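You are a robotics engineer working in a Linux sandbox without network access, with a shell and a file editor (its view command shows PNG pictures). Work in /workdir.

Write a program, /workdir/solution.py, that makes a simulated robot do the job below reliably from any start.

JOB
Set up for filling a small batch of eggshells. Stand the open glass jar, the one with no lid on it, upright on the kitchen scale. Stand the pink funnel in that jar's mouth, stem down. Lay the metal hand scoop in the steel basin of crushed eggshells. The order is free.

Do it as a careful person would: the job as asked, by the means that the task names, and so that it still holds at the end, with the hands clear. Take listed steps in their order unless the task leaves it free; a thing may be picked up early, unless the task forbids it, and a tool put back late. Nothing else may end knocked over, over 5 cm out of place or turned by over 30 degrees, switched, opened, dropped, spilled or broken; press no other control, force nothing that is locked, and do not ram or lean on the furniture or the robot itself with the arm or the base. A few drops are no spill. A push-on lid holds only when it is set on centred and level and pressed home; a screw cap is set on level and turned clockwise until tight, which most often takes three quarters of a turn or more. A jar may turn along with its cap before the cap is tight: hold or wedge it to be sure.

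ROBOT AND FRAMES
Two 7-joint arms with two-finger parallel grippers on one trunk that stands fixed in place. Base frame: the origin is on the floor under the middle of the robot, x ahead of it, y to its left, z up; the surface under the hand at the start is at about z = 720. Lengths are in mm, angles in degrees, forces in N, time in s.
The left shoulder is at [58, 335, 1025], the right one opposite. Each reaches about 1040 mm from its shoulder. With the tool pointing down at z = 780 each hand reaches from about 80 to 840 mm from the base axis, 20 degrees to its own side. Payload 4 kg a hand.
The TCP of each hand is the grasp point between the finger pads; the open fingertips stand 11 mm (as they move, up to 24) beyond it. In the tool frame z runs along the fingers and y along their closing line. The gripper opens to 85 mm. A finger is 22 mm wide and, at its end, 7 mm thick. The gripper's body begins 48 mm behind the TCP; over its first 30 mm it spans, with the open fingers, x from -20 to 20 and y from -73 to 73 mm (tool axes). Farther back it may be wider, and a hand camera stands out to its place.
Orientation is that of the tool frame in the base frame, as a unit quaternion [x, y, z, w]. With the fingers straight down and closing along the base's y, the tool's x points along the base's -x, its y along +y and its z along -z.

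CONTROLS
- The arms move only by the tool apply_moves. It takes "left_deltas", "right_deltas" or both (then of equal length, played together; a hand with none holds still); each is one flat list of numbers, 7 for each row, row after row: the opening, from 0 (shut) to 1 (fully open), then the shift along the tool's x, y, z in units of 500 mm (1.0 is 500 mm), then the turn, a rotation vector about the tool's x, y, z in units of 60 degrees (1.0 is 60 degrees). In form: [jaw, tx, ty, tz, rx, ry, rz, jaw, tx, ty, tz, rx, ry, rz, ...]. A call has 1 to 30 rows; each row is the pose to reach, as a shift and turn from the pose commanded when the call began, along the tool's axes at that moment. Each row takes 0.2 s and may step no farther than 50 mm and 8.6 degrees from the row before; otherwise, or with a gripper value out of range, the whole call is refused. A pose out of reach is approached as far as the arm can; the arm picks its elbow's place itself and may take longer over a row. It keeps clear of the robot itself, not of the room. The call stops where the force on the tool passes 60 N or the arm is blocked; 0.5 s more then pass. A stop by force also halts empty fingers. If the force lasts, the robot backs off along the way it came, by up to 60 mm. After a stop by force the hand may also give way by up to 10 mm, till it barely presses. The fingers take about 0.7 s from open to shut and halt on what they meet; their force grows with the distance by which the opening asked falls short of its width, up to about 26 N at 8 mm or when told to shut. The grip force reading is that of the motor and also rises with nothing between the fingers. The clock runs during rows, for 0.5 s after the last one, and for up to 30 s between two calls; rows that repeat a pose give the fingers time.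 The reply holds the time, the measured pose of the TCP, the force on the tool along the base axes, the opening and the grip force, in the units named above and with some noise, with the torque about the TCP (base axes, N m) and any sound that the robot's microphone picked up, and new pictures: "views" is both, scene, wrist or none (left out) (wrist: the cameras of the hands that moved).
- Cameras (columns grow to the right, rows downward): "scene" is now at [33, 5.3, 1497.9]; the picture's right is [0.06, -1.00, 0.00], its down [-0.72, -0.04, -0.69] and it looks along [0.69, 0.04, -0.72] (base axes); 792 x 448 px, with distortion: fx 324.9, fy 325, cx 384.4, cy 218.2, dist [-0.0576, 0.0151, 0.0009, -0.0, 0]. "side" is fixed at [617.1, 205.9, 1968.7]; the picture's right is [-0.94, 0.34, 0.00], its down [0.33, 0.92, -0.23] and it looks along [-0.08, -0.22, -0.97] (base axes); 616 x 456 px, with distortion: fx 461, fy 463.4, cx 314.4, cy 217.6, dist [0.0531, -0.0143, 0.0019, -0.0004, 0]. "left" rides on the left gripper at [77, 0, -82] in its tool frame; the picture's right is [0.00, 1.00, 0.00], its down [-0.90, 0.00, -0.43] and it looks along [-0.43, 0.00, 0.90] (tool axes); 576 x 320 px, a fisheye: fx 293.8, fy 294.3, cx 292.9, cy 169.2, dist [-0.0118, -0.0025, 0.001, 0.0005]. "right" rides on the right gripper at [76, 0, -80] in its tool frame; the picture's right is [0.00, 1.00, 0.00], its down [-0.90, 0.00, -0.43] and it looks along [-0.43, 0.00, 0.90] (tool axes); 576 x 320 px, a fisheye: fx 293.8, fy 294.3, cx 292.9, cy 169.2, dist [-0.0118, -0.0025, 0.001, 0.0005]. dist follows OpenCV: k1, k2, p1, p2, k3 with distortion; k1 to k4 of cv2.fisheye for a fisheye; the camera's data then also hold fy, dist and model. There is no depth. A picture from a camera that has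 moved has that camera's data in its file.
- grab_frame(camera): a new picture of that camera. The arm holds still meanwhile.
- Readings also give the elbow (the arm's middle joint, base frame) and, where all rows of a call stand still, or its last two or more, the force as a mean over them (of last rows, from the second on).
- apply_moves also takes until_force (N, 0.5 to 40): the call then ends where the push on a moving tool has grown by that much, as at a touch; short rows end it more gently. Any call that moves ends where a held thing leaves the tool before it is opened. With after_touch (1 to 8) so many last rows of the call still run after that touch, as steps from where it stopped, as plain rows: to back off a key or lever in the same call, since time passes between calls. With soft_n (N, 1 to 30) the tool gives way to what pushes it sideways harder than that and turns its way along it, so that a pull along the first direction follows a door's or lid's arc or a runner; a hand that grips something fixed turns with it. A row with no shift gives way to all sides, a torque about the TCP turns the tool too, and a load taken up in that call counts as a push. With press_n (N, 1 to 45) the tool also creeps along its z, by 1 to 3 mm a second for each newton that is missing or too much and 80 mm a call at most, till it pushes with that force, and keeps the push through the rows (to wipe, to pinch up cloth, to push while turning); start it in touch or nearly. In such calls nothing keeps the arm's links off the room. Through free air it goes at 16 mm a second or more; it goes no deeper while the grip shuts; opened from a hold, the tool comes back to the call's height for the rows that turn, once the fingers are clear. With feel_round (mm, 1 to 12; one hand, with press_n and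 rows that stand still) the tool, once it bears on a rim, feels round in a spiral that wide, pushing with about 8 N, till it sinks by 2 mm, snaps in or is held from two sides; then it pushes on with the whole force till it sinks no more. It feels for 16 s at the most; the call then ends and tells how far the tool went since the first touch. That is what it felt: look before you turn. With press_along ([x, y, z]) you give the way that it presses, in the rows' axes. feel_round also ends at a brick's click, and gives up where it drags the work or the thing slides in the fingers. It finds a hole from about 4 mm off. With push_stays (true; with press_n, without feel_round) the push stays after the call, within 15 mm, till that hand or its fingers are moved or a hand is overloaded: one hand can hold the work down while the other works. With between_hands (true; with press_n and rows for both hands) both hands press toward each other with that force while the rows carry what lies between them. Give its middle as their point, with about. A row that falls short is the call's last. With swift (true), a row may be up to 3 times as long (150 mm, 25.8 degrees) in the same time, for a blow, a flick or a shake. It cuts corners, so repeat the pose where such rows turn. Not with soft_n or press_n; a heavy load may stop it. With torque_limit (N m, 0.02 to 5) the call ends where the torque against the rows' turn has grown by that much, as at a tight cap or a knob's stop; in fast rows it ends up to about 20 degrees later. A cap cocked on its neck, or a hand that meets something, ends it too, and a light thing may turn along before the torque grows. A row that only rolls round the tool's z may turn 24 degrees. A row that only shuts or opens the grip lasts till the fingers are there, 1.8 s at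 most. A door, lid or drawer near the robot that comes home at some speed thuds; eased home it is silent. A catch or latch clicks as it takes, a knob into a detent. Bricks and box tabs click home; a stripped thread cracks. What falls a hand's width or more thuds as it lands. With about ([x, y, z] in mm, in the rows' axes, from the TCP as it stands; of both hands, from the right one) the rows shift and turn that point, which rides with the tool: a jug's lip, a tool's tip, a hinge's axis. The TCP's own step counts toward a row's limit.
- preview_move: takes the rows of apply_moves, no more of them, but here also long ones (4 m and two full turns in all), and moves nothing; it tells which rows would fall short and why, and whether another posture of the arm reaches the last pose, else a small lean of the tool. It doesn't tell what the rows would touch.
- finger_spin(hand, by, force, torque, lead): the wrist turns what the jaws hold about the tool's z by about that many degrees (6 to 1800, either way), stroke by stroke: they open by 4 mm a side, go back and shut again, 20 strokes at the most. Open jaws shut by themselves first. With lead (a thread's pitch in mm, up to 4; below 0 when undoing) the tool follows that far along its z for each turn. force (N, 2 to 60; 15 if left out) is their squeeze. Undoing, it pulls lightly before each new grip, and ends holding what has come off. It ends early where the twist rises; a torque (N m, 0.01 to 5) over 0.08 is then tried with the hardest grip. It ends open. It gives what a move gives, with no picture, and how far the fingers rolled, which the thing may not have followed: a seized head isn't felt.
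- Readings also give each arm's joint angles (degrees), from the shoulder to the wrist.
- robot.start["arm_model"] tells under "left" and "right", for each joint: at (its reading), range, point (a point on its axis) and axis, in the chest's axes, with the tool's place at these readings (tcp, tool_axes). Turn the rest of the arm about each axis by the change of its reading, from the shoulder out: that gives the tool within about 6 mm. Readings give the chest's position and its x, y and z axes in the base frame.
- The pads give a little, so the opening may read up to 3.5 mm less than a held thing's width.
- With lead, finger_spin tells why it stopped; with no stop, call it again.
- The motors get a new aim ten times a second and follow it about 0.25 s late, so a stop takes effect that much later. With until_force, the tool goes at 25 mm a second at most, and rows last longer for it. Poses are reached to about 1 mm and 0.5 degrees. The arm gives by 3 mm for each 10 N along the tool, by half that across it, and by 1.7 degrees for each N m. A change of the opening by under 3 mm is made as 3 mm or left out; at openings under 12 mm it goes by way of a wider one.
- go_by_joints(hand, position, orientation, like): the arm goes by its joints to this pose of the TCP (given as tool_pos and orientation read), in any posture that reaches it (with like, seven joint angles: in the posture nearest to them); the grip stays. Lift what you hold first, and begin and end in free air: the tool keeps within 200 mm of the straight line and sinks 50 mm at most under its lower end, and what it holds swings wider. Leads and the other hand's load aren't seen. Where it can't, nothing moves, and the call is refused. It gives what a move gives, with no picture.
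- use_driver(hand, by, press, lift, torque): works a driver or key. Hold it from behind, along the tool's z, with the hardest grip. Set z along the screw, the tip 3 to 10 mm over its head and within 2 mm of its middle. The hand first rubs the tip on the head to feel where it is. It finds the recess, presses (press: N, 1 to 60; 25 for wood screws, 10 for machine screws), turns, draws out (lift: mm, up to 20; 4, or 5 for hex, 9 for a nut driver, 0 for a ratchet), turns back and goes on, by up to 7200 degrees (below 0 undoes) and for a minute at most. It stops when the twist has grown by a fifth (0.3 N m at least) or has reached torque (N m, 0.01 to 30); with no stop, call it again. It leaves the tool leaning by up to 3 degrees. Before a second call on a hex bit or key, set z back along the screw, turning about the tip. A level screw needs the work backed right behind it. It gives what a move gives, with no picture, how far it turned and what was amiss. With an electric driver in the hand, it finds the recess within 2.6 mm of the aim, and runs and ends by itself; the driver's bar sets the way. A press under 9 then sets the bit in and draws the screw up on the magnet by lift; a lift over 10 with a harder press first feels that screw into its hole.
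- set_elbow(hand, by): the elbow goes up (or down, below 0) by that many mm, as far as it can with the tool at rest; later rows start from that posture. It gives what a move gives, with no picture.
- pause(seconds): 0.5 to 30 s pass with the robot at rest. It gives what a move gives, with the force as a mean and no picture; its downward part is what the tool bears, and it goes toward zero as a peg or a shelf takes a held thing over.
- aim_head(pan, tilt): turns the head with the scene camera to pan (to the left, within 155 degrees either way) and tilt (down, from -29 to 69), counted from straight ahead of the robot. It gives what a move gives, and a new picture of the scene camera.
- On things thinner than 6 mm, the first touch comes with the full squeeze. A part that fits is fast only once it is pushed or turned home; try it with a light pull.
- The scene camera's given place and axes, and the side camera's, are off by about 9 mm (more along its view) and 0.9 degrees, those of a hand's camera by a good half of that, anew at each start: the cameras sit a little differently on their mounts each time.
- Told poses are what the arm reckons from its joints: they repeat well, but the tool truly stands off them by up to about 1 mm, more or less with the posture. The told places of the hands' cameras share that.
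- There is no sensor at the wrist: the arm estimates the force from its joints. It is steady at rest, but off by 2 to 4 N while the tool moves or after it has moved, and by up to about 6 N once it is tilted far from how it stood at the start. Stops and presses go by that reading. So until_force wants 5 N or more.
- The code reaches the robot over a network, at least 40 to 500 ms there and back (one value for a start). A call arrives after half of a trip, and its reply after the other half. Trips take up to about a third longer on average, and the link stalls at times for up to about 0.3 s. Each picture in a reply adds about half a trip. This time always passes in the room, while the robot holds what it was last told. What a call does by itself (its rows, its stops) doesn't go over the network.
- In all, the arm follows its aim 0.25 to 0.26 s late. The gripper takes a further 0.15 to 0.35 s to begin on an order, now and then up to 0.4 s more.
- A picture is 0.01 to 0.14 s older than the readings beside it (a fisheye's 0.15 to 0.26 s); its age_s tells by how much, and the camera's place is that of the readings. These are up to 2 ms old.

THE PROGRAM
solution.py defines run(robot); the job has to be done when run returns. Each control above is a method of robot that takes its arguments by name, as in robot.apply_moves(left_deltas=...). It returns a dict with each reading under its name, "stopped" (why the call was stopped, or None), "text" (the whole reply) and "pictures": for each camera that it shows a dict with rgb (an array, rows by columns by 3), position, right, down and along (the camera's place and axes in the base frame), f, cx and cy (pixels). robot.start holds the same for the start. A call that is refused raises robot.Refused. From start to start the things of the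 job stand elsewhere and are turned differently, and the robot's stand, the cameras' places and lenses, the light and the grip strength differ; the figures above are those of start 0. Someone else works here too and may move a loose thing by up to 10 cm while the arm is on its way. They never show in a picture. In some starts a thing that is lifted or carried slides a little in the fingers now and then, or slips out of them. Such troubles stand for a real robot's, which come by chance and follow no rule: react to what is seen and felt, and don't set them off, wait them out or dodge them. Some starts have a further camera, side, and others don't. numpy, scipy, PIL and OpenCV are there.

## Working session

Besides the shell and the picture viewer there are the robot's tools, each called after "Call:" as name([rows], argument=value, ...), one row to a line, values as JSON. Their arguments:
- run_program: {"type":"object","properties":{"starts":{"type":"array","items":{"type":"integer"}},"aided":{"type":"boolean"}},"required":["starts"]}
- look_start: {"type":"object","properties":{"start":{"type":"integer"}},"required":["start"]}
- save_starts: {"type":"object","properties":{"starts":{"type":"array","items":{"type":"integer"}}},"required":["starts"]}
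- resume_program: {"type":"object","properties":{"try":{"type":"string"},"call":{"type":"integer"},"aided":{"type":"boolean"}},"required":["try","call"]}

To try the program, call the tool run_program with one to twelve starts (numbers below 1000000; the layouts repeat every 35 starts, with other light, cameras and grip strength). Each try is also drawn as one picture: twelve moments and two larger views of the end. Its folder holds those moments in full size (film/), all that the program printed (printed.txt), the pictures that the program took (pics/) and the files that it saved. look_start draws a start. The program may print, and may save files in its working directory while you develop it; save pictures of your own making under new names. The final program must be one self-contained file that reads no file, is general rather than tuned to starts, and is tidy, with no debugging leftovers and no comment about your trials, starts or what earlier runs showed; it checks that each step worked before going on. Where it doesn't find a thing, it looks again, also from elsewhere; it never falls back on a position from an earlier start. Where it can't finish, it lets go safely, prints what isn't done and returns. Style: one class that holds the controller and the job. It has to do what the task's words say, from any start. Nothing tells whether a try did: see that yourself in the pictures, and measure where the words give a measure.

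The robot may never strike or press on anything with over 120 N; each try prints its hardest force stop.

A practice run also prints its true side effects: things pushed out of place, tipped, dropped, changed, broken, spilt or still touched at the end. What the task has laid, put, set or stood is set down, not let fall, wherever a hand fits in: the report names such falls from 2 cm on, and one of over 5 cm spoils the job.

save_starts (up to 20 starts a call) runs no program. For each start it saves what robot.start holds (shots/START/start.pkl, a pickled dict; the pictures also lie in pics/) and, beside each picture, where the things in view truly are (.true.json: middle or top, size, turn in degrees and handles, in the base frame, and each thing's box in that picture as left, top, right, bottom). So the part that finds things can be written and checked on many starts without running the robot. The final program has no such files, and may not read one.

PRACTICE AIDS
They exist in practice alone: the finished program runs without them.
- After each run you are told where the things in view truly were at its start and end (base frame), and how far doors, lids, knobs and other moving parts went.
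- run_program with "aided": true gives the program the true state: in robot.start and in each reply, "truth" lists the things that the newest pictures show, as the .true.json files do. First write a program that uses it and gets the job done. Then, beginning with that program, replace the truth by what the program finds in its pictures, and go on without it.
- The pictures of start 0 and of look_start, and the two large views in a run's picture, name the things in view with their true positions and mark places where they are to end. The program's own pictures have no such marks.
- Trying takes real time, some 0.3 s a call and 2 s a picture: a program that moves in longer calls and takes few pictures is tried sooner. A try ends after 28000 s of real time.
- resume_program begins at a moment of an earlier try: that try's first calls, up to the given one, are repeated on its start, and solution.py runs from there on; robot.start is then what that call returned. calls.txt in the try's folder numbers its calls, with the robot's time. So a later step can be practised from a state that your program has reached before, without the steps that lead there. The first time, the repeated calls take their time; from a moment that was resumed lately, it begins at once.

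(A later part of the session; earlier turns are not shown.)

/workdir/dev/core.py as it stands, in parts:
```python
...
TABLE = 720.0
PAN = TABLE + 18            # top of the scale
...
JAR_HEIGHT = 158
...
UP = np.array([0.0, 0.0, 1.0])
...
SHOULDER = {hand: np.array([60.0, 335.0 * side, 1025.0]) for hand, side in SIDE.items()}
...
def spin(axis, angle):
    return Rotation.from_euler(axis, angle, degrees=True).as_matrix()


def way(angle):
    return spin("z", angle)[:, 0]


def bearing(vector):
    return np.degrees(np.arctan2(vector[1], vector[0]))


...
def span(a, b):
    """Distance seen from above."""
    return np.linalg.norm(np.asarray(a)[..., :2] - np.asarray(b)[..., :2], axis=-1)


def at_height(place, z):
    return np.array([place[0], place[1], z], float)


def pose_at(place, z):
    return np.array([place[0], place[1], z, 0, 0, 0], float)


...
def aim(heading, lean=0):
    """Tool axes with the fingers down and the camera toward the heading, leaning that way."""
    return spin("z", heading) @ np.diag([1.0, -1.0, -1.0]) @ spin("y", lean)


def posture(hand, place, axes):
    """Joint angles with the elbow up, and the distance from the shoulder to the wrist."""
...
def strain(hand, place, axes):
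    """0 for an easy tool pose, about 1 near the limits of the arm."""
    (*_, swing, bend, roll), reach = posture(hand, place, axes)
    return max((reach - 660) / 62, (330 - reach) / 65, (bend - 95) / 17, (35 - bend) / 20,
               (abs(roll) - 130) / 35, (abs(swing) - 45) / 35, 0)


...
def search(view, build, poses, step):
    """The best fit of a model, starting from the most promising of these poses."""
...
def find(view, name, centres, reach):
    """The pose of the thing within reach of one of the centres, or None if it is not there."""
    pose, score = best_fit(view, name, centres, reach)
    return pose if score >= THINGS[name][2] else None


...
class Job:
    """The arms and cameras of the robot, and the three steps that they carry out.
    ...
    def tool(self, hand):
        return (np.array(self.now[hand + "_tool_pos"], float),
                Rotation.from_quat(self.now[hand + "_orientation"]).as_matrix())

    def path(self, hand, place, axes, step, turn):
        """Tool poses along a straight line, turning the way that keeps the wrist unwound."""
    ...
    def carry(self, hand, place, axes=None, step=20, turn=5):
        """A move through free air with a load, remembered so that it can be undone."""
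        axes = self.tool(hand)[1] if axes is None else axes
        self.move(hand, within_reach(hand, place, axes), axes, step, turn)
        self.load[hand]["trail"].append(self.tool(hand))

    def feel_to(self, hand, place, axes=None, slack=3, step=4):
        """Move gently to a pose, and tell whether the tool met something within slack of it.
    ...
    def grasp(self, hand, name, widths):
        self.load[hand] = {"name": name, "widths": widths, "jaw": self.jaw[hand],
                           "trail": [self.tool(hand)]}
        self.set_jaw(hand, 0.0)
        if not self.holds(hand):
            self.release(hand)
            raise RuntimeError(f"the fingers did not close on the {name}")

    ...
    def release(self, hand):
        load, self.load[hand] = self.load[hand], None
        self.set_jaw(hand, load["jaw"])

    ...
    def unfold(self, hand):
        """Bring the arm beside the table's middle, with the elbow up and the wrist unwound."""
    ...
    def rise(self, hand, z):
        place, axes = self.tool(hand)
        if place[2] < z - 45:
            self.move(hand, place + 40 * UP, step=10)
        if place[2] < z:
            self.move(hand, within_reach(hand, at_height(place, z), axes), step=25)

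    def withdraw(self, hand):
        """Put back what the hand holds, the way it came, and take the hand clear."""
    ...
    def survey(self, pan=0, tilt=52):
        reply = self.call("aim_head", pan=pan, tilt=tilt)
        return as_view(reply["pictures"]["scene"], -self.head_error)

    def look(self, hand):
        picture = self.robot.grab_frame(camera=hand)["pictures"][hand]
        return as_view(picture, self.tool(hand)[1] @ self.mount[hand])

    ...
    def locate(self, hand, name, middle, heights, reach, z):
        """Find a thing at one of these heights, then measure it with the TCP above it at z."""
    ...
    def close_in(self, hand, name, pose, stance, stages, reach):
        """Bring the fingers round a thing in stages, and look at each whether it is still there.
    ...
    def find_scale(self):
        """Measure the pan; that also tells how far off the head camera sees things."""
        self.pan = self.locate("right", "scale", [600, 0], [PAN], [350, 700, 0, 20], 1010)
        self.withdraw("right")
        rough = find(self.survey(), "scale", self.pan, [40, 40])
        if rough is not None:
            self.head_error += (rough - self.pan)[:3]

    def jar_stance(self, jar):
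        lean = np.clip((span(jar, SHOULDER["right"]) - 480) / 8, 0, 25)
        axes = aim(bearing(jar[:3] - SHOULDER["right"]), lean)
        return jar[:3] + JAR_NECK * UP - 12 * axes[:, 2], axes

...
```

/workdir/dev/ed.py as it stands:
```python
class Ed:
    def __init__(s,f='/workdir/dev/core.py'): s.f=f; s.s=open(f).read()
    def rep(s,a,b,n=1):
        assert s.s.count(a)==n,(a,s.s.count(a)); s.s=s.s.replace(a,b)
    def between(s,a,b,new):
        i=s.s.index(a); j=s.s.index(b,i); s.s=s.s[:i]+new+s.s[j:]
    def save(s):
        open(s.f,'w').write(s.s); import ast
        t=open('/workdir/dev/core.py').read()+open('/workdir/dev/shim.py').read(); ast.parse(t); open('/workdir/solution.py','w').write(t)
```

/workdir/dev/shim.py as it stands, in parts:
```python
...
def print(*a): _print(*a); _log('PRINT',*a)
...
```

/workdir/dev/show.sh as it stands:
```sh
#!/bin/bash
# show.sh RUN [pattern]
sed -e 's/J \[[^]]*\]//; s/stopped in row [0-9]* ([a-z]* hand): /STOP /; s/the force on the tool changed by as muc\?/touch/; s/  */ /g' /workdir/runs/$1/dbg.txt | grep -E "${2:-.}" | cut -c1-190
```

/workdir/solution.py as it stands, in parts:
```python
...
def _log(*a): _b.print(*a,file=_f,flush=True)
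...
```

```bash
cd /workdir && for r in runs/023_*; do echo $r; bash dev/show.sh ${r#runs/} | sed -n '7,40p' | cut -c1-170; done
```

```text
runs/023_start2102
 [9] t30.4 r to [ 456. -290. 1000.] err [ 0.5 0. -0.6] F [1.8, 1.7, 0.5] o 85.2 
FIND [10] jar fish [ 388.9 -292.7 720. 0. 0. 0. ] 0.51 [387.0, -293.0, 799.0] -117.0 0
 [11] t34.8 r to [ 397. -292. 944.] err [-0.4 0.9 0.5] F [1.2, 0.1, 0.8] o 30.0 
FIND [12] jar fish [ 386.7 -294.4 720. 0. 0. 0. ] 0.68 [387.0, -293.0, 799.0] -117.0 0
 [13] t38.5 r to [ 412. -290. 901.] err [ 0.1 -1. -0.8] F [1.7, 0.9, -0.5] o 30.0 5 
FIND [14] jar fish [ 387.3 -294.8 720. 0. 0. 0. ] 0.63 [387.0, -293.0, 799.0] -117.0 0
 [15] t42.2 r to [ 427. -288. 859.] err [-0.4 -0.1 0.6] F [0.9, -1.0, 1.6] o 30.0 5 
FIND [16] jar fish [ 387.5 -294.7 720. 0. 0. 0. ] 0.69 [387.0, -293.0, 799.0] -117.0 0
 [17] jaw right 0.0 8.4 35.5 HELD [-37.1 -5.2 -60.7] 0 720.0
 [19] t47.0 r to [ 427. -288. 900.] err [-0.2 0.2 0.2] F [1.8, -0.4, -4.3] o 8.0 HELD [-35.9 -5.4 -60.9] 1 759.0
 [20] t51.0 r to [635. -85. 900.] err [-0.1 0.4 -2.1] F [2.1, -0.1, -4.6] o 8.0 HELD [-33.2 -15.7 -60.6] 1 757.0
 [23] t56.1 r to [635. -85. 871.] err [0.2 0.3 7.2] F [1.2, -0.4, -1.7] o 8.0 5 STOP touch HELD [-34.5 -14.6 -60.9] 0 738.0
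 [24] t57.3 r to [636. -84. 882.] err [-0. 0.3 0. ] F [2.1, -1.5, -4.8] o 8.0 HELD [-33.5 -14.9 -60.9] 1 741.0
 [25] t59.1 r to [635. -85. 871.] err [-0.4 0.1 7.1] F [1.3, 0.0, 0.3] o 8.0 5 STOP touch HELD [-33.9 -15.4 -60.8] 0 738.0
 [26] jaw right 0.35 30.0 0.1
 [27] t63.8 r to [617. -93. 934.] err [ 0.2 0.4 -0.2] F [2.2, -1.5, 0.2] o 30.0 
FIND [28] jar fish [ 603.3 -100.6 738. 0. 0. 0. ] 0.68 [602.0, -100.0, 817.0] -101.0 0
 [29] t66.0 r to [617. -92. 974.] err [ 0.3 -0.4 0.7] F [2.1, -0.6, -1.9] o 30.0 
 [30] t67.3 r to [ 617. -92. 1008.] err [-0.4 0.5 -0.6] F [1.4, -1.0, 0.7] o 30.0 
 [31] t70.6 r to [ 330. -450. 1100.] err [ 1.4 -0.6 2.1] F [0.9, 1.0, 0.3] o 85.2 
mount {'left': array([0., 0., 0.]), 'right': array([ 2.1, -0. , -5. ])} head [ 1.9 13.1 0. ] time 71.9
runs/023_start2107
 [9] t29.1 r to [ 525. -508. 1000.] err [ 0. 0.5 -0.7] F [-0.1, 1.4, 1.0] o 85.3 
FIND [10] jar fish [ 551.9 -519.7 720. 0. 0. 0. ] 0.68 [549.0, -522.0, 799.0] -153.0 0
 [11] t33.7 r to [ 559. -523. 944.] err [-0.7 -1. 0.2] F [-1.9, 1.7, 0.3] o 29.2 
FIND [12] jar fish [ 550.6 -523.3 720. 0. 0. 0. ] 0.62 [549.0, -522.0, 799.0] -153.0 0
 [13] t37.3 r to [ 574. -528. 901.] err [ 0.3 0.5 -0.4] F [-0.7, 2.2, 0.6] o 29.2 5 
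FIND [14] jar fish [ 554.5 -503.8 720. 0. 0. 0. ] 0.10 [565.0, -452.0, 799.0] -154.0 0
 [15] t40.8 r to [ 588. -533. 859.] err [ 0.3 -0.3 0.4] F [-1.8, 3.0, 0.5] o 29.2 5 
FIND [16] jar fish [ 551.6 -507.3 720. 0. 0. 0. ] 0.14 [565.0, -452.0, 799.0] -154.0 0
 [17] jaw right 0.0 0.0 31.5 HELD [-23.4 81.6 -60.7] 0 720.0
 [18] jaw right 0.35 29.9 0.1
PRINT the fingers did not close on the jar
 [19] t47.0 r to [ 588. -534. 900.] err [ 0.2 0.1 -0.1] F [-1.5, 2.4, 0.4] o 29.9 
 [20] t48.9 r to [ 588. -534. 1008.] err [-0.1 0. 0.5] F [-2.6, 2.6, 0.5] o 29.9 
 [21] t52.5 r to [ 330. -450. 1100.] err [ 0.2 0.3 -0.2] F [-1.7, 1.5, -0.3] o 85.0 
mount {'left': array([0., 0., 0.]), 'right': array([ 1.8, -3. , 3.6])} head [3.4 3.4 0. ] time 53.7
runs/023_start2117
 [9] t30.3 r to [ 662. -310. 1000.] err [ 0.9 -0.5 -0.2] F [-2.1, -1.3, -3.1] o 85.1 
FIND [10] jar fish [ 686.7 -305.9 720. 0. 0. 0. ] 0.68 [684.0, -307.0, 799.0] -46.0 0
 [11] t34.8 r to [ 695. -306. 944.] err [-0.5 -0.1 0.5] F [-1.3, -0.5, -0.4] o 29.6 
FIND [12] jar fish [ 685.2 -309.7 720. 0. 0. 0. ] 0.65 [684.0, -307.0, 799.0] -46.0 0
 [13] t38.2 r to [ 710. -305. 901.] err [ 0.4 -0.4 -0.6] F [-1.7, 0.0, 0.4] o 29.6 5 
FIND [14] jar fish [ 684.8 -309.8 720. 0. 0. 0. ] 0.60 [684.0, -307.0, 799.0] -46.0 0
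 [15] t41.6 r to [ 726. -304. 859.] err [-0.4 -0.3 0.4] F [-3.2, 0.7, -1.8] o 29.6 5 
FIND [16] jar fish [ 684.5 -309.8 720. 0. 0. 0. ] 0.61 [684.0, -307.0, 799.0] -46.0 0
 [17] jaw right 0.0 7.6 41.3 HELD [-37.7 -1.6 -60.2] 0 720.0
 [19] t45.8 r to [ 725. -304. 899.] err [ 0.4 -0.2 0.6] F [-0.9, -1.6, -6.1] o 7.2 HELD [-36.1 -0.4 -60.8] 1 758.0
 [20] t47.0 r to [ 686. -304. 899.] err [-0.5 0.3 -0.1] F [-2.6, -0.4, -6.4] o 7.2 HELD [-36.5 -0.9 -61.1] 1 758.0
 [21] t50.2 r to [686. -83. 899.] err [ 0.6 0.4 -0.5] F [-3.3, 0.5, -6.5] o 7.2 HELD [-33.6 -11.9 -60.7] 1 757.0
 [24] t54.8 r to [686. -83. 870.] err [0.3 0. 8.5] F [-2.6, 0.3, -1.4] o 7.2 5 STOP touch HELD [-34.3 -12.5 -60.7] 1 737.0
 [25] t55.8 r to [686. -82. 883.] err [ 0.4 -0. -0.1] F [-1.7, -0.1, -4.9] o 7.2 HELD [-33.8 -12.5 -60.6] 1 741.0
 [26] t57.6 r to [686. -83. 870.] err [-0.2 0.2 8.3] F [-4.6, 0.1, -3.1] o 7.2 5 STOP touch HELD [-33.8 -12.7 -60.5] 1 737.0
 [27] jaw right 0.35 30.0 0.0
 [28] t62.0 r to [667. -90. 935.] err [-0.1 -0. 0.5] F [-1.7, 0.9, -3.1] o 30.0 
FIND [29] jar fish [653.8 -96.9 738. 0. 0. 0. ] 0.67 [652.0, -95.0, 817.0] -29.0 0
 [30] t63.8 r to [667. -90. 975.] err [-0.7 -0.4 -0.5] F [-2.7, -3.2, -3.5] o 30.0 
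 [31] t65.0 r to [ 667. -90. 1008.] err [ 0.1 -0.4 -0.4] F [-1.7, -0.7, -4.0] o 30.0 
 [32] t68.5 r to [ 330. -450. 1100.] err [-0.1 -1.1 -1.5] F [-1.5, 2.3, -2.3] o 84.7 
mount {'left': array([0., 0., 0.]), 'right': array([ 1. , 0.6, -2.6])} head [-13.8 -5.3 0. ] time 69.6
```

```bash
cd /workdir/dev && python3 - <<'EOF'
from ed import Ed
e=Ed()
e.between("    def jar_stance(","    # The funnel",'''    def jar_stance(self, jar):
        """The tool's pose for pinching the wall, the outer pad against the lip and the shoulder.

        The jar is too wide to be taken by its body, and its neck alone gives little hold.
        """
        aside = np.clip((600 - span(jar, SHOULDER["right"])) / 2.5, 0, 90)
        side = bearing(jar[:3] - SHOULDER["right"]) + aside
        axes = aim(side, 20) @ spin("z", 90)
        return jar[:3] + JAR_HEIGHT * UP + 32 * way(side) + 20 * axes[:, 2], axes

    def stand_jar(self):
        hand = "right"
        self.jar = None
        if self.pan is None:
            self.find_scale()
        jar = self.locate(hand, "jar", [600, -200], [TABLE, PAN], [350, 550], 1000)
        jar[2] = PAN if span(jar, self.pan) < 115 else TABLE
        self.jaw[hand] = 0.55
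        self.close_in(hand, "jar", jar, self.jar_stance, [(100, 15), (55, 6), (0, 6)], [20, 20])
        self.grasp(hand, "jar", (1, 14))
        self.carry_jar(hand)
        self.rise(hand, PAN + JAR_HEIGHT + 45)
        jar = find(self.look(hand), "jar", pose_at(self.pan, PAN), [30, 30])
        if jar is None or span(jar, self.pan) > 15:
            raise RuntimeError("the jar does not stand in the middle of the pan")
        self.jar = jar

    def carry_jar(self, hand):
        """Carry it low, in front of what stands behind the scale, and set it on the pan."""
        place = self.tool(hand)[0]
        goal, axes = self.jar_stance(self.pan)
        height = goal[2] + 22
        self.carry(hand, at_height(place, height), step=10)
        if place[0] > goal[0] + 20:
            self.carry(hand, np.array([goal[0], place[1], height]))
        self.carry(hand, at_height(goal, height), axes)
        if not self.feel_to(hand, goal - 7 * UP, slack=25, step=2):
            raise RuntimeError("the jar did not meet the pan")
        self.release(hand)

''')
e.save()
EOF
python3 - <<'EOF'
import sys; sys.path.insert(0,'/workdir/dev')
from core import *
for x,y in [(260,-335),(280,-200),(318,-202),(335,-194),(366,-86),(280,-50),(400,-300),(500,-335),(549,-522),(548,-150),(648,-50),(760,-402),(820,-450),(850,-350),(709,-256)]:
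    p,a=Job.jar_stance(None,pose_at((x,y),TABLE))
    j,r=posture('right',p,a); j2,r2=posture('right',p+100*UP,a)
    print((x,y),np.round(j).astype(int),round(r),round(r2),round(strain('right',p,a),2),round(strain('right',p+100*UP,a),2))
EOF
```

```text
(260, -335) [-19  11   0 145 -34  35  48] 245 308 1.3 0.33
(280, -200) [ 17  17   0 136 -33  38  42] 295 349 0.55 0
(318, -202) [ 14  19   0 130 -32  39  39] 323 373 0.11 0
(335, -194) [ 15  21   0 127 -31  40  38] 340 388 0 0
(366, -86) [ 29  28   0 114 -30  43  25] 411 451 0 0
(280, -50) [ 42  26   0 118 -29  44  33] 387 430 0 0
(400, -300) [ -5  24   0 122 -30  42  35] 370 415 0 0
(500, -335) [ -8  30   0 109 -32  39   7] 433 472 0 0
(549, -522) [-25  35   0  99 -22  31 -38] 484 518 0.2 0
(548, -150) [ 16  35   0  99 -23  31 -37] 482 517 0.19 0
(648, -50) [ 26  48   0  72   0  40 -90] 600 628 0 0
(760, -402) [ -5  55   0  57   0  48 -90] 648 675 0 0.24
(820, -450) [ -9  68   0  29   0  64 -90] 713 737 0.85 1.24
(850, -350) [ -1  77   0   7   0  76 -90] 734 757 1.19 1.57
(709, -256) [  7  48   0  71   0  40 -90] 600 628 0 0
```

Call:
run_program(starts=[19,24,2107,2117,2115,2120,2125,2124], aided=true)

```text
start 19: the program ran to its end; ended at 196 s after 94 calls; force stops 0; side effects: none; picture: runs/024_start19/film.png
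truly, at the start (base frame, mm): strained jar middle [658.0, -371.0, 799.0], turned -16.0 degrees; kitchen scale pan top [548.0, -100.0, 738.0], turned -90.0 degrees; funnel middle [460.0, 108.0, 834.0], turned -90.0 degrees; hand scoop middle [339.0, 332.0, 741.0], turned -146.0 degrees; steel basin middle [750.0, 200.0, 773.0], turned -90.0 degrees; measuring jug middle [475.0, 120.0, 792.0], turned 0.0 degrees; kitchen scale tare button middle [444.0, -155.0, 739.0], slid to -0.0 (shut 0.0, open 2.0); blue canister cap middle [758.0, -24.0, 907.0], turned -87.0 degrees; kitchen scale middle [530.0, -100.0, 729.0], turned -90.0 degrees
truly, at the end (base frame, mm): strained jar middle [552.0, -102.0, 817.0], turned 39.0 degrees; kitchen scale pan top [548.0, -100.0, 738.0], turned -90.0 degrees; funnel middle [549.0, -114.0, 888.0], turned -114.0 degrees; hand scoop middle [676.0, 219.0, 842.0], turned 77.0 degrees; steel basin middle [750.0, 200.0, 773.0], turned -90.0 degrees; lid middle [370.0, -460.0, 727.0], turned -90.0 degrees
truly, parts that move: kitchen scale tare button slides from 0 (shut) to 2 (open) mm: -0 at the start, -0 to -0 on the way, -0 at the end
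Done.

start 24: the program ran to its end; ended at 230 s after 113 calls; force stops 0; side effects: none; picture: runs/024_start24/film.png
truly, at the start (base frame, mm): strained jar middle [709.0, -256.0, 799.0], turned 142.0 degrees; kitchen scale pan top [548.0, -50.0, 738.0], turned -90.0 degrees; funnel middle [460.0, 158.0, 834.0], turned -90.0 degrees; hand scoop middle [370.0, 476.0, 741.0], turned 13.0 degrees; steel basin middle [750.0, 250.0, 773.0], turned -90.0 degrees; kitchen scale tare button middle [444.0, -105.0, 739.0], slid to -0.0 (shut 0.0, open 2.0); measuring jug middle [475.0, 170.0, 792.0], turned 0.0 degrees; kitchen scale middle [530.0, -50.0, 729.0], turned -90.0 degrees; blue canister cap middle [758.0, 26.0, 907.0], turned -87.0 degrees; plastic canister middle [762.0, -50.0, 819.0], turned -87.0 degrees
truly, at the end (base frame, mm): strained jar middle [553.0, -46.0, 817.0], turned -178.0 degrees; kitchen scale pan top [548.0, -50.0, 738.0], turned -90.0 degrees; funnel middle [548.0, -58.0, 888.0], turned -114.0 degrees; hand scoop middle [669.0, 263.0, 842.0], turned 80.0 degrees; steel basin middle [750.0, 250.0, 773.0], turned -90.0 degrees; lid middle [370.0, -410.0, 727.0], turned -90.0 degrees; measuring jug middle [476.0, 171.0, 792.0], turned -2.0 degrees
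truly, parts that move: kitchen scale tare button slides from 0 (shut) to 2 (open) mm: -0 at the start, -0 to -0 on the way, -0 at the end
Trouble: the scoop slipped from the fingers.
Done.

start 2107: the program ran to its end; ended at 217 s after 104 calls; force stops 0; side effects: none; picture: runs/024_start2107/film.png
truly, at the start (base frame, mm): strained jar middle [549.0, -522.0, 799.0], turned -153.0 degrees; kitchen scale pan top [548.0, -150.0, 738.0], turned -90.0 degrees; funnel middle [460.0, 58.0, 834.0], turned -90.0 degrees; hand scoop middle [359.0, 325.0, 741.0], turned 123.0 degrees; steel basin middle [750.0, 150.0, 773.0], turned -90.0 degrees; measuring jug middle [475.0, 70.0, 792.0], turned 0.0 degrees
truly, at the end (base frame, mm): strained jar middle [548.0, -146.0, 817.0], turned -94.0 degrees; kitchen scale pan top [548.0, -150.0, 738.0], turned -90.0 degrees; funnel middle [542.0, -156.0, 888.0], turned -121.0 degrees; hand scoop middle [675.0, 177.0, 841.0], turned 74.0 degrees; steel basin middle [750.0, 150.0, 773.0], turned -90.0 degrees; lid middle [370.0, -510.0, 727.0], turned -90.0 degrees
truly, parts that move: kitchen scale tare button slides from 0 (shut) to 2 (open) mm: -0 at the start, -0 to -0 on the way, -0 at the end
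Trouble: the jar is not seen where it was.
Done.

start 2117: the program ran to its end; ended at 236 s after 116 calls; force stops 0; side effects: none; picture: runs/024_start2117/film.png
truly, at the start (base frame, mm): strained jar middle [684.0, -307.0, 799.0], turned -46.0 degrees; kitchen scale pan top [648.0, -100.0, 738.0], turned -90.0 degrees; funnel middle [560.0, 108.0, 834.0], turned -90.0 degrees; hand scoop middle [440.0, 473.0, 741.0], turned -133.0 degrees; steel basin middle [850.0, 200.0, 773.0], turned -90.0 degrees; measuring jug middle [575.0, 120.0, 792.0], turned 0.0 degrees; kitchen scale tare button middle [544.0, -155.0, 739.0], slid to -0.0 (shut 0.0, open 2.0)
truly, at the end (base frame, mm): strained jar middle [654.0, -96.0, 817.0], turned -23.0 degrees; kitchen scale pan top [648.0, -100.0, 738.0], turned -90.0 degrees; funnel middle [650.0, -106.0, 887.0], turned -112.0 degrees; hand scoop middle [781.0, 159.0, 846.0], turned 127.0 degrees; steel basin middle [850.0, 200.0, 773.0], turned -90.0 degrees; lid middle [470.0, -460.0, 727.0], turned -90.0 degrees
truly, parts that move: kitchen scale tare button slides from 0 (shut) to 2 (open) mm: -0 at the start, -0 to -0 on the way, -0 at the end
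Trouble: the fingers did not close on the scoop.
Done.

start 2115: the program ran to its end; ended at 193 s after 93 calls; force stops 0; side effects: none; picture: runs/024_start2115/film.png
truly, at the start (base frame, mm): strained jar middle [318.0, -202.0, 799.0], turned 109.0 degrees; kitchen scale pan top [548.0, -50.0, 738.0], turned -90.0 degrees; funnel middle [460.0, 158.0, 834.0], turned -90.0 degrees; hand scoop middle [369.0, 470.0, 741.0], turned -100.0 degrees; steel basin middle [750.0, 250.0, 773.0], turned -90.0 degrees; measuring jug middle [475.0, 170.0, 792.0], turned 0.0 degrees; blue canister cap middle [758.0, 26.0, 907.0], turned -87.0 degrees; kitchen scale tare button middle [444.0, -105.0, 739.0], slid to -0.0 (shut 0.0, open 2.0); kitchen scale middle [530.0, -50.0, 729.0], turned -90.0 degrees; plastic canister middle [762.0, -50.0, 819.0], turned -87.0 degrees
truly, at the end (base frame, mm): strained jar middle [550.0, -46.0, 817.0], turned 38.0 degrees; kitchen scale pan top [548.0, -50.0, 738.0], turned -90.0 degrees; funnel middle [544.0, -57.0, 888.0], turned -114.0 degrees; hand scoop middle [669.0, 262.0, 841.0], turned 83.0 degrees; steel basin middle [750.0, 250.0, 773.0], turned -90.0 degrees; lid middle [370.0, -410.0, 727.0], turned -90.0 degrees; measuring jug middle [475.0, 170.0, 792.0], turned -2.0 degrees
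truly, parts that move: kitchen scale tare button slides from 0 (shut) to 2 (open) mm: -0 at the start, -0 to -0 on the way, -0 at the end
Done.

start 2120: the program ran to its end; ended at 216 s after 104 calls; force stops 0; side effects: none; picture: runs/024_start2120/film.png
truly, at the start (base frame, mm): strained jar middle [366.0, -86.0, 799.0], turned 32.0 degrees; kitchen scale pan top [598.0, -100.0, 738.0], turned -90.0 degrees; funnel middle [510.0, 108.0, 834.0], turned -90.0 degrees; hand scoop middle [391.0, 309.0, 741.0], turned 128.0 degrees; steel basin middle [800.0, 200.0, 773.0], turned -90.0 degrees; measuring jug middle [525.0, 120.0, 792.0], turned 0.0 degrees
truly, at the end (base frame, mm): strained jar middle [598.0, -100.0, 817.0], turned -54.0 degrees; kitchen scale pan top [598.0, -100.0, 738.0], turned -90.0 degrees; funnel middle [594.0, -113.0, 888.0], turned -110.0 degrees; hand scoop middle [730.0, 237.0, 842.0], turned 64.0 degrees; steel basin middle [800.0, 200.0, 773.0], turned -90.0 degrees; lid middle [420.0, -460.0, 727.0], turned -90.0 degrees
truly, parts that move: kitchen scale tare button slides from 0 (shut) to 2 (open) mm: -0 at the start, -0 to -0 on the way, -0 at the end
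Trouble: the jar is not seen where it was.
Done.

start 2125: the program ran to its end; ended at 229 s after 93 calls; force stops 0; side effects: none; picture: runs/024_start2125/film.png
truly, at the start (base frame, mm): strained jar middle [760.0, -402.0, 799.0], turned 82.0 degrees; kitchen scale pan top [648.0, -100.0, 738.0], turned -90.0 degrees; funnel middle [560.0, 108.0, 834.0], turned -90.0 degrees; hand scoop middle [520.0, 346.0, 741.0], turned -174.0 degrees; steel basin middle [850.0, 200.0, 773.0], turned -90.0 degrees; measuring jug middle [575.0, 120.0, 792.0], turned 0.0 degrees
truly, at the end (base frame, mm): strained jar middle [650.0, -97.0, 817.0], turned 111.0 degrees; kitchen scale pan top [648.0, -100.0, 738.0], turned -90.0 degrees; funnel middle [647.0, -111.0, 889.0], turned -108.0 degrees; hand scoop middle [761.0, 236.0, 837.0], turned -109.0 degrees; steel basin middle [850.0, 200.0, 773.0], turned -90.0 degrees; lid middle [470.0, -460.0, 727.0], turned -90.0 degrees
truly, parts that move: kitchen scale tare button slides from 0 (shut) to 2 (open) mm: -0 at the start, -0 to -0 on the way, -0 at the end
Done.

start 2124: the program ran to its end; ended at 255 s after 128 calls; force stops 0; side effects: none; picture: runs/024_start2124/film.png
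truly, at the start (base frame, mm): strained jar middle [709.0, -256.0, 799.0], turned 142.0 degrees; kitchen scale pan top [548.0, -50.0, 738.0], turned -90.0 degrees; funnel middle [460.0, 158.0, 834.0], turned -90.0 degrees; hand scoop middle [370.0, 476.0, 741.0], turned 13.0 degrees; steel basin middle [750.0, 250.0, 773.0], turned -90.0 degrees; kitchen scale tare button middle [444.0, -105.0, 739.0], slid to -0.0 (shut 0.0, open 2.0); kitchen scale middle [530.0, -50.0, 729.0], turned -90.0 degrees; blue canister cap middle [758.0, 26.0, 907.0], turned -87.0 degrees; measuring jug middle [475.0, 170.0, 792.0], turned 0.0 degrees; plastic canister middle [762.0, -50.0, 819.0], turned -87.0 degrees
truly, at the end (base frame, mm): strained jar middle [555.0, -46.0, 817.0], turned -180.0 degrees; kitchen scale pan top [548.0, -50.0, 738.0], turned -90.0 degrees; funnel middle [551.0, -54.0, 887.0], turned -115.0 degrees; hand scoop middle [669.0, 267.0, 840.0], turned 79.0 degrees; steel basin middle [750.0, 250.0, 773.0], turned -90.0 degrees; lid middle [370.0, -410.0, 727.0], turned -90.0 degrees; measuring jug middle [477.0, 170.0, 792.0], turned -3.0 degrees
truly, parts that move: kitchen scale tare button slides from 0 (shut) to 2 (open) mm: -0 at the start, -0 to -0 on the way, -0 at the end
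Trouble: the scoop slipped from the fingers.
Trouble: the scoop is not seen where it was.
Done.
```

```bash
cd /workdir && cat > dev/jarlog.py <<'EOF'
import glob,re,sys
for r in sorted(sum([glob.glob(f'/workdir/runs/{p}_*') for p in sys.argv[1:]],[])):
    L=open(r+'/dbg.txt').read().split('\n')
    sc=[l.split(']')[2].split()[0] for l in L if re.match(r'FIND \[\d+\] jar fish',l)]
    for i,l in enumerate(L):
        m=re.search(r'jaw right 0.0 (\d+\.\d)',l)
        if m and 'LEFT' in ''.join(L[:i]) and 'jar' in [k for k in L[:i] if k.startswith('LEFT')][-1]:
            seq=[m[1]];held=[]
            for k in [l]+L[i+1:i+12]:
                if k is not l and ('jaw' in k or 'PRINT' in k):
                    if 'PRINT' in k: seq.append('!!')
                    break
                o=re.search(r' o (\d+\.\d)',k)
                if o and o[1]!=seq[-1]: seq.append(o[1])
                h=re.search(r'HELD \[([^]]*)\] (\d+)',k)
                if h: held.append(h[1].split()[2]+'/'+h[2])
            print(r[14:],' '.join(seq),' ',' '.join(held),' scores',' '.join(sc))
EOF
python3 dev/jarlog.py 024
```

```text
024_start19 7.2 6.8   -60.4/0 -61.7/2 -61.1/1 -62.2/2 -61.5/2 -61.6/2 -61.5/2  scores 0.60 0.50 0.49 0.62 0.55
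024_start2107 8.3 7.9   -60.5/0 -60.9/1 -60.9/1 -61.8/1 -60.8/1 -61.1/1 -61.4/1  scores 0.69 0.59 0.19 0.71 0.60 0.55 0.67 0.66
024_start2115 8.1   -60.4/0 -61.3/1 -61.5/1 -60.8/0 -60.8/1 -61.3/1  scores 0.67 0.64 0.58 0.60 0.64
024_start2117 7.2 6.5   -60.1/0 -60.5/0 -62./2 -61.4/2 -61.4/1 -61.3/2 -61.4/1  scores 0.67 0.66 0.56 0.61 0.64
024_start2120 8.1 7.5   -60.4/0 -61.3/1 -61.1/1 -60.6/1 -61.7/1 -60.9/1  scores 0.68 0.69 0.01 0.69 0.64 0.57 0.61 0.65
024_start2124 7.2 7.5   -60.1/0 -64.9/3 -64.9/3 -65.4/3 -65.3/2 -65.3/3 -65.4/2  scores 0.74 0.67 0.59 0.66 0.66
024_start2125 8.4 8.0   -61.1/0 -60.8/1 -61.4/1 -61.7/1 -60.7/1 -61.8/1 -61.4/1  scores 0.72 0.56 0.54 0.67 0.66
024_start24 7.2 6.8   -60./0 -60.3/1 -61.4/2 -61.7/2 -61.3/2 -61.5/2 -61.7/2  scores 0.63 0.60 0.54 0.65 0.63
```

```bash
cd /workdir && python3 -c "
import cv2, numpy as np, glob
rows=[]
for r in ('024_start2124','024_start2115'):
    f=sorted(glob.glob(f'runs/{r}/pics/*_right.png'))[3:7]
    ims=[cv2.resize(cv2.imread(k),(432,240)) for k in f]
    for im,k in zip(ims,f): cv2.putText(im,k[-13:-10],(5,20),0,0.7,(0,0,255),2)
    rows.append(np.hstack(ims))
cv2.imwrite('/tmp/m.png',np.vstack(rows))
"
```

```text
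(no output)
```

View /tmp/m.png

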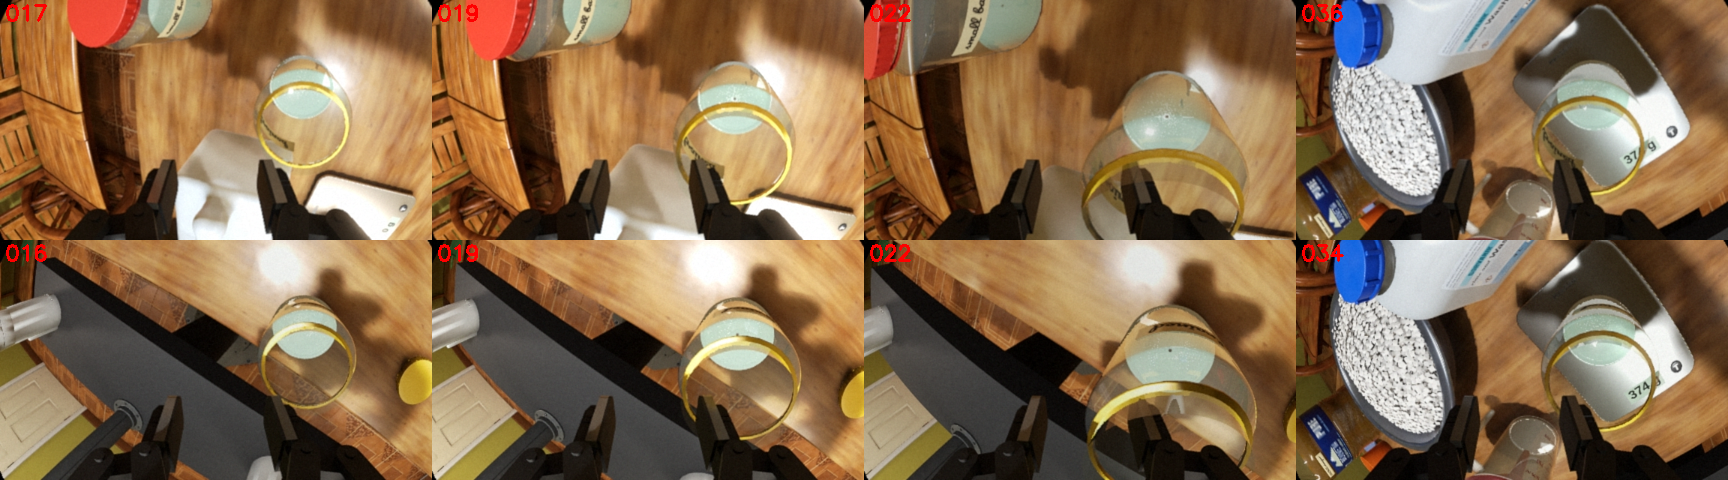

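```bash
cd /workdir/dev && python3 - <<'EOF'
from ed import Ed
e=Ed()
e.rep('''    def jar_stance(self, jar):
        """The tool's pose for pinching the wall, the outer pad against the lip and the shoulder.

        The jar is too wide to be taken by its body, and its neck alone gives little hold.
        """
        aside = np.clip((600 - span(jar, SHOULDER["right"])) / 2.5, 0, 90)
        side = bearing(jar[:3] - SHOULDER["right"]) + aside
        axes = aim(side, 20) @ spin("z", 90)
        return jar[:3] + JAR_HEIGHT * UP + 32 * way(side) + 20 * axes[:, 2], axes
''','''    def jar_stance(self, hand, jar, swing=0):
        """The tool's pose for pinching the wall, the outer pad against the lip and the bulge.

        The jar is too wide to be taken by its body, and its neck alone gives little hold.
        A distant jar is taken by its far side, a near one more and more by its left.
        """
        swing += np.clip((600 - span(jar, SHOULDER[hand])) / 2.5, 0, 90)
        side = bearing(jar[:3] - SHOULDER[hand]) + swing
        axes = aim(side, 20) @ spin("z", 90)
        return jar[:3] + JAR_HEIGHT * UP + 32 * way(side) + 20 * axes[:, 2], axes
''')
e.rep('''        self.jaw[hand] = 0.55
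        self.close_in(hand, "jar", jar, self.jar_stance, [(100, 15), (55, 6), (0, 6)], [20, 20])
''','''        stance = partial(self.jar_stance, hand, swing=next(self.jar_swings))
        self.jaw[hand] = 0.55
        self.close_in(hand, "jar", jar, stance, [(100, 15), (55, 6), (0, 6)], [20, 20])
''')
e.rep("self.jar_stance(self.pan)","self.jar_stance(hand, self.pan)")
e.rep("from contextlib import suppress\n","from contextlib import suppress\nfrom functools import partial\n")
e.rep('''        self.missed_at = {}
''','''        self.missed_at = {}
        self.jar_swings = itertools.cycle((0, 0, 40, -40))  # later attempts try other sides
''')
e.save()
EOF
cd /workdir; awk 'length>100' dev/core.py; cat >> solution.py <<'EOF'
_init=Job.__init__
def _i(self,robot):
    _init(self,robot); self.jar_swings=itertools.cycle((SW,))
Job.__init__=_i
def _run(self):
    for hand in ("right", "left"): self.unfold(hand)
    for _ in range(3):
        _log('LEFT jar')
        try: self.stand_jar()
        except RuntimeError as e: print(e)
        self.withdraw("right"); self.survey()
        if self.jar is not None: break
Job.run=_run
SW=40
EOF
```

```text
(no output)
```

Call:
run_program(starts=[2115,2125,2124], aided=true)

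```text
start 2115: the program ran to its end; ended at 69 s after 31 calls; force stops 0; side effects: none; picture: runs/025_start2115/film.png
truly, at the start (base frame, mm): strained jar middle [318.0, -202.0, 799.0], turned 109.0 degrees; kitchen scale pan top [548.0, -50.0, 738.0], turned -90.0 degrees; funnel middle [460.0, 158.0, 834.0], turned -90.0 degrees; hand scoop middle [369.0, 470.0, 741.0], turned -100.0 degrees; steel basin middle [750.0, 250.0, 773.0], turned -90.0 degrees; measuring jug middle [475.0, 170.0, 792.0], turned 0.0 degrees; blue canister cap middle [758.0, 26.0, 907.0], turned -87.0 degrees; kitchen scale tare button middle [444.0, -105.0, 739.0], slid to -0.0 (shut 0.0, open 2.0); kitchen scale middle [530.0, -50.0, 729.0], turned -90.0 degrees; plastic canister middle [762.0, -50.0, 819.0], turned -87.0 degrees
truly, at the end (base frame, mm): strained jar middle [551.0, -46.0, 817.0], turned -3.0 degrees; kitchen scale pan top [548.0, -50.0, 738.0], turned -90.0 degrees; funnel middle [460.0, 158.0, 834.0], turned -90.0 degrees; hand scoop middle [369.0, 470.0, 741.0], turned -100.0 degrees; steel basin middle [750.0, 250.0, 773.0], turned -90.0 degrees; lid middle [370.0, -410.0, 727.0], turned -90.0 degrees; measuring jug middle [475.0, 170.0, 792.0], turned 0.0 degrees
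truly, parts that move: kitchen scale tare button slides from 0 (shut) to 2 (open) mm: -0 at the start, -0 to -0 on the way, -0 at the end

start 2125: the program ran to its end; ended at 104 s after 42 calls; force stops 0; side effects: none; picture: runs/025_start2125/film.png
truly, at the start (base frame, mm): strained jar middle [760.0, -402.0, 799.0], turned 82.0 degrees; kitchen scale pan top [648.0, -100.0, 738.0], turned -90.0 degrees; funnel middle [560.0, 108.0, 834.0], turned -90.0 degrees; hand scoop middle [520.0, 346.0, 741.0], turned -174.0 degrees; steel basin middle [850.0, 200.0, 773.0], turned -90.0 degrees; measuring jug middle [575.0, 120.0, 792.0], turned 0.0 degrees
truly, at the end (base frame, mm): strained jar middle [651.0, -98.0, 817.0], turned 66.0 degrees; kitchen scale pan top [648.0, -100.0, 738.0], turned -90.0 degrees; funnel middle [560.0, 108.0, 834.0], turned -90.0 degrees; hand scoop middle [520.0, 346.0, 741.0], turned -174.0 degrees; steel basin middle [850.0, 200.0, 773.0], turned -90.0 degrees; lid middle [470.0, -460.0, 727.0], turned -90.0 degrees
truly, parts that move: kitchen scale tare button slides from 0 (shut) to 2 (open) mm: -0 at the start, -0 to -0 on the way, -0 at the end
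the jar is not seen where it was

start 2124: the program ran to its end; ended at 87 s after 42 calls; force stops 0; side effects: none; picture: runs/025_start2124/film.png
truly, at the start (base frame, mm): strained jar middle [709.0, -256.0, 799.0], turned 142.0 degrees; kitchen scale pan top [548.0, -50.0, 738.0], turned -90.0 degrees; funnel middle [460.0, 158.0, 834.0], turned -90.0 degrees; hand scoop middle [370.0, 476.0, 741.0], turned 13.0 degrees; steel basin middle [750.0, 250.0, 773.0], turned -90.0 degrees; kitchen scale tare button middle [444.0, -105.0, 739.0], slid to -0.0 (shut 0.0, open 2.0); kitchen scale middle [530.0, -50.0, 729.0], turned -90.0 degrees; blue canister cap middle [758.0, 26.0, 907.0], turned -87.0 degrees; measuring jug middle [475.0, 170.0, 792.0], turned 0.0 degrees; plastic canister middle [762.0, -50.0, 819.0], turned -87.0 degrees
truly, at the end (base frame, mm): strained jar middle [551.0, -47.0, 817.0], turned 133.0 degrees; kitchen scale pan top [548.0, -50.0, 738.0], turned -90.0 degrees; funnel middle [460.0, 158.0, 834.0], turned -90.0 degrees; hand scoop middle [370.0, 476.0, 741.0], turned 13.0 degrees; steel basin middle [750.0, 250.0, 773.0], turned -90.0 degrees; lid middle [370.0, -410.0, 727.0], turned -90.0 degrees; measuring jug middle [475.0, 170.0, 792.0], turned 0.0 degrees
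truly, parts that move: kitchen scale tare button slides from 0 (shut) to 2 (open) mm: -0 at the start, -0 to -0 on the way, -0 at the end
the jar is not seen where it was
```

```bash
cd /workdir && sed -i 's/^SW=40/SW=-40/' solution.py && python3 dev/jarlog.py 025
```

```text
025_start2115 6.7   -60.5/0 -61.2/1 -61.9/2 -61./1 -61.3/2 -61.1/1  scores 0.63 0.68 0.62 0.63 0.65
025_start2124 8.4 8.7   -60.1/0 -60.9/1 -63.7/2 -63.4/2 -63.5/1 -63.6/1 -63.4/1  scores 0.69 0.66 0.14 0.73 0.65 0.59 0.64 0.68
025_start2125 7.2 6.8   -60.5/0 -60.6/1 -61.1/1 -60.7/1 -61.3/1 -61.3/1 -61.3/1  scores 0.70 0.53 0.11 0.73 0.54 0.57 0.64 0.64
```

Call:
run_program(starts=[2115,2125,2124], aided=true)

```text
start 2115: the program ran to its end; ended at 67 s after 30 calls; force stops 0; side effects: none; picture: runs/026_start2115/film.png
truly, at the start (base frame, mm): strained jar middle [318.0, -202.0, 799.0], turned 109.0 degrees; kitchen scale pan top [548.0, -50.0, 738.0], turned -90.0 degrees; funnel middle [460.0, 158.0, 834.0], turned -90.0 degrees; hand scoop middle [369.0, 470.0, 741.0], turned -100.0 degrees; steel basin middle [750.0, 250.0, 773.0], turned -90.0 degrees; measuring jug middle [475.0, 170.0, 792.0], turned 0.0 degrees; blue canister cap middle [758.0, 26.0, 907.0], turned -87.0 degrees; kitchen scale tare button middle [444.0, -105.0, 739.0], slid to -0.0 (shut 0.0, open 2.0); kitchen scale middle [530.0, -50.0, 729.0], turned -90.0 degrees; plastic canister middle [762.0, -50.0, 819.0], turned -87.0 degrees
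truly, at the end (base frame, mm): strained jar middle [550.0, -46.0, 817.0], turned 75.0 degrees; kitchen scale pan top [548.0, -50.0, 738.0], turned -90.0 degrees; funnel middle [460.0, 158.0, 834.0], turned -90.0 degrees; hand scoop middle [369.0, 470.0, 741.0], turned -100.0 degrees; steel basin middle [750.0, 250.0, 773.0], turned -90.0 degrees; lid middle [370.0, -410.0, 727.0], turned -90.0 degrees; measuring jug middle [475.0, 170.0, 792.0], turned 0.0 degrees
truly, parts that move: kitchen scale tare button slides from 0 (shut) to 2 (open) mm: -0 at the start, -0 to -0 on the way, -0 at the end

start 2125: the program ran to its end; ended at 104 s after 39 calls; force stops 0; side effects: none; picture: runs/026_start2125/film.png
truly, at the start (base frame, mm): strained jar middle [760.0, -402.0, 799.0], turned 82.0 degrees; kitchen scale pan top [648.0, -100.0, 738.0], turned -90.0 degrees; funnel middle [560.0, 108.0, 834.0], turned -90.0 degrees; hand scoop middle [520.0, 346.0, 741.0], turned -174.0 degrees; steel basin middle [850.0, 200.0, 773.0], turned -90.0 degrees; measuring jug middle [575.0, 120.0, 792.0], turned 0.0 degrees
truly, at the end (base frame, mm): strained jar middle [832.0, -413.0, 799.0], turned 85.0 degrees; kitchen scale pan top [648.0, -100.0, 738.0], turned -90.0 degrees; funnel middle [560.0, 108.0, 834.0], turned -90.0 degrees; hand scoop middle [520.0, 346.0, 741.0], turned -174.0 degrees; steel basin middle [850.0, 200.0, 773.0], turned -90.0 degrees; lid middle [1015.0, -400.0, 884.0], turned -105.0 degrees; small batch jar middle [1015.0, -400.0, 804.0], turned -105.0 degrees; wooden spoon middle [980.0, -510.0, 728.0], turned 7.0 degrees; green bowl middle [985.0, -675.0, 751.0], turned -90.0 degrees; plastic canister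 middle [862.0, -100.0, 819.0], turned -87.0 degrees; blue canister cap middle [858.0, -24.0, 907.0], turned -87.0 degrees; lid middle [470.0, -460.0, 727.0], turned -90.0 degrees
truly, parts that move: kitchen scale tare button slides from 0 (shut) to 2 (open) mm: -0 at the start, -0 to -0 on the way, -0 at the end
the jar is not seen where it was
the right arm fell short of its aim
the right arm fell short of its aim

start 2124: the program ran to its end; ended at 74 s after 32 calls; force stops 0; side effects: none; picture: runs/026_start2124/film.png
truly, at the start (base frame, mm): strained jar middle [709.0, -256.0, 799.0], turned 142.0 degrees; kitchen scale pan top [548.0, -50.0, 738.0], turned -90.0 degrees; funnel middle [460.0, 158.0, 834.0], turned -90.0 degrees; hand scoop middle [370.0, 476.0, 741.0], turned 13.0 degrees; steel basin middle [750.0, 250.0, 773.0], turned -90.0 degrees; kitchen scale tare button middle [444.0, -105.0, 739.0], slid to -0.0 (shut 0.0, open 2.0); kitchen scale middle [530.0, -50.0, 729.0], turned -90.0 degrees; blue canister cap middle [758.0, 26.0, 907.0], turned -87.0 degrees; measuring jug middle [475.0, 170.0, 792.0], turned 0.0 degrees; plastic canister middle [762.0, -50.0, 819.0], turned -87.0 degrees
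truly, at the end (base frame, mm): strained jar middle [550.0, -48.0, 817.0], turned -140.0 degrees; kitchen scale pan top [548.0, -50.0, 738.0], turned -90.0 degrees; funnel middle [460.0, 158.0, 834.0], turned -90.0 degrees; hand scoop middle [370.0, 476.0, 741.0], turned 13.0 degrees; steel basin middle [750.0, 250.0, 773.0], turned -90.0 degrees; lid middle [370.0, -410.0, 727.0], turned -90.0 degrees; measuring jug middle [475.0, 170.0, 792.0], turned 0.0 degrees
truly, parts that move: kitchen scale tare button slides from 0 (shut) to 2 (open) mm: -0 at the start, -0 to -0 on the way, -0 at the end
```

```bash
cd /workdir && python3 dev/jarlog.py 026
```

```text
026_start2115 8.5 8.1   -60.8/0 -61.5/0 -61.5/1 -61.6/1 -61.6/1 -61.7/1  scores 0.64 0.66 0.55 0.57 0.65
026_start2124 8.4 8.1   -59.9/0 -60.3/1 -60.5/1 -60.6/1 -59.8/1 -60.7/1 -60.7/1  scores 0.69 0.73 0.64 0.68 0.67
```

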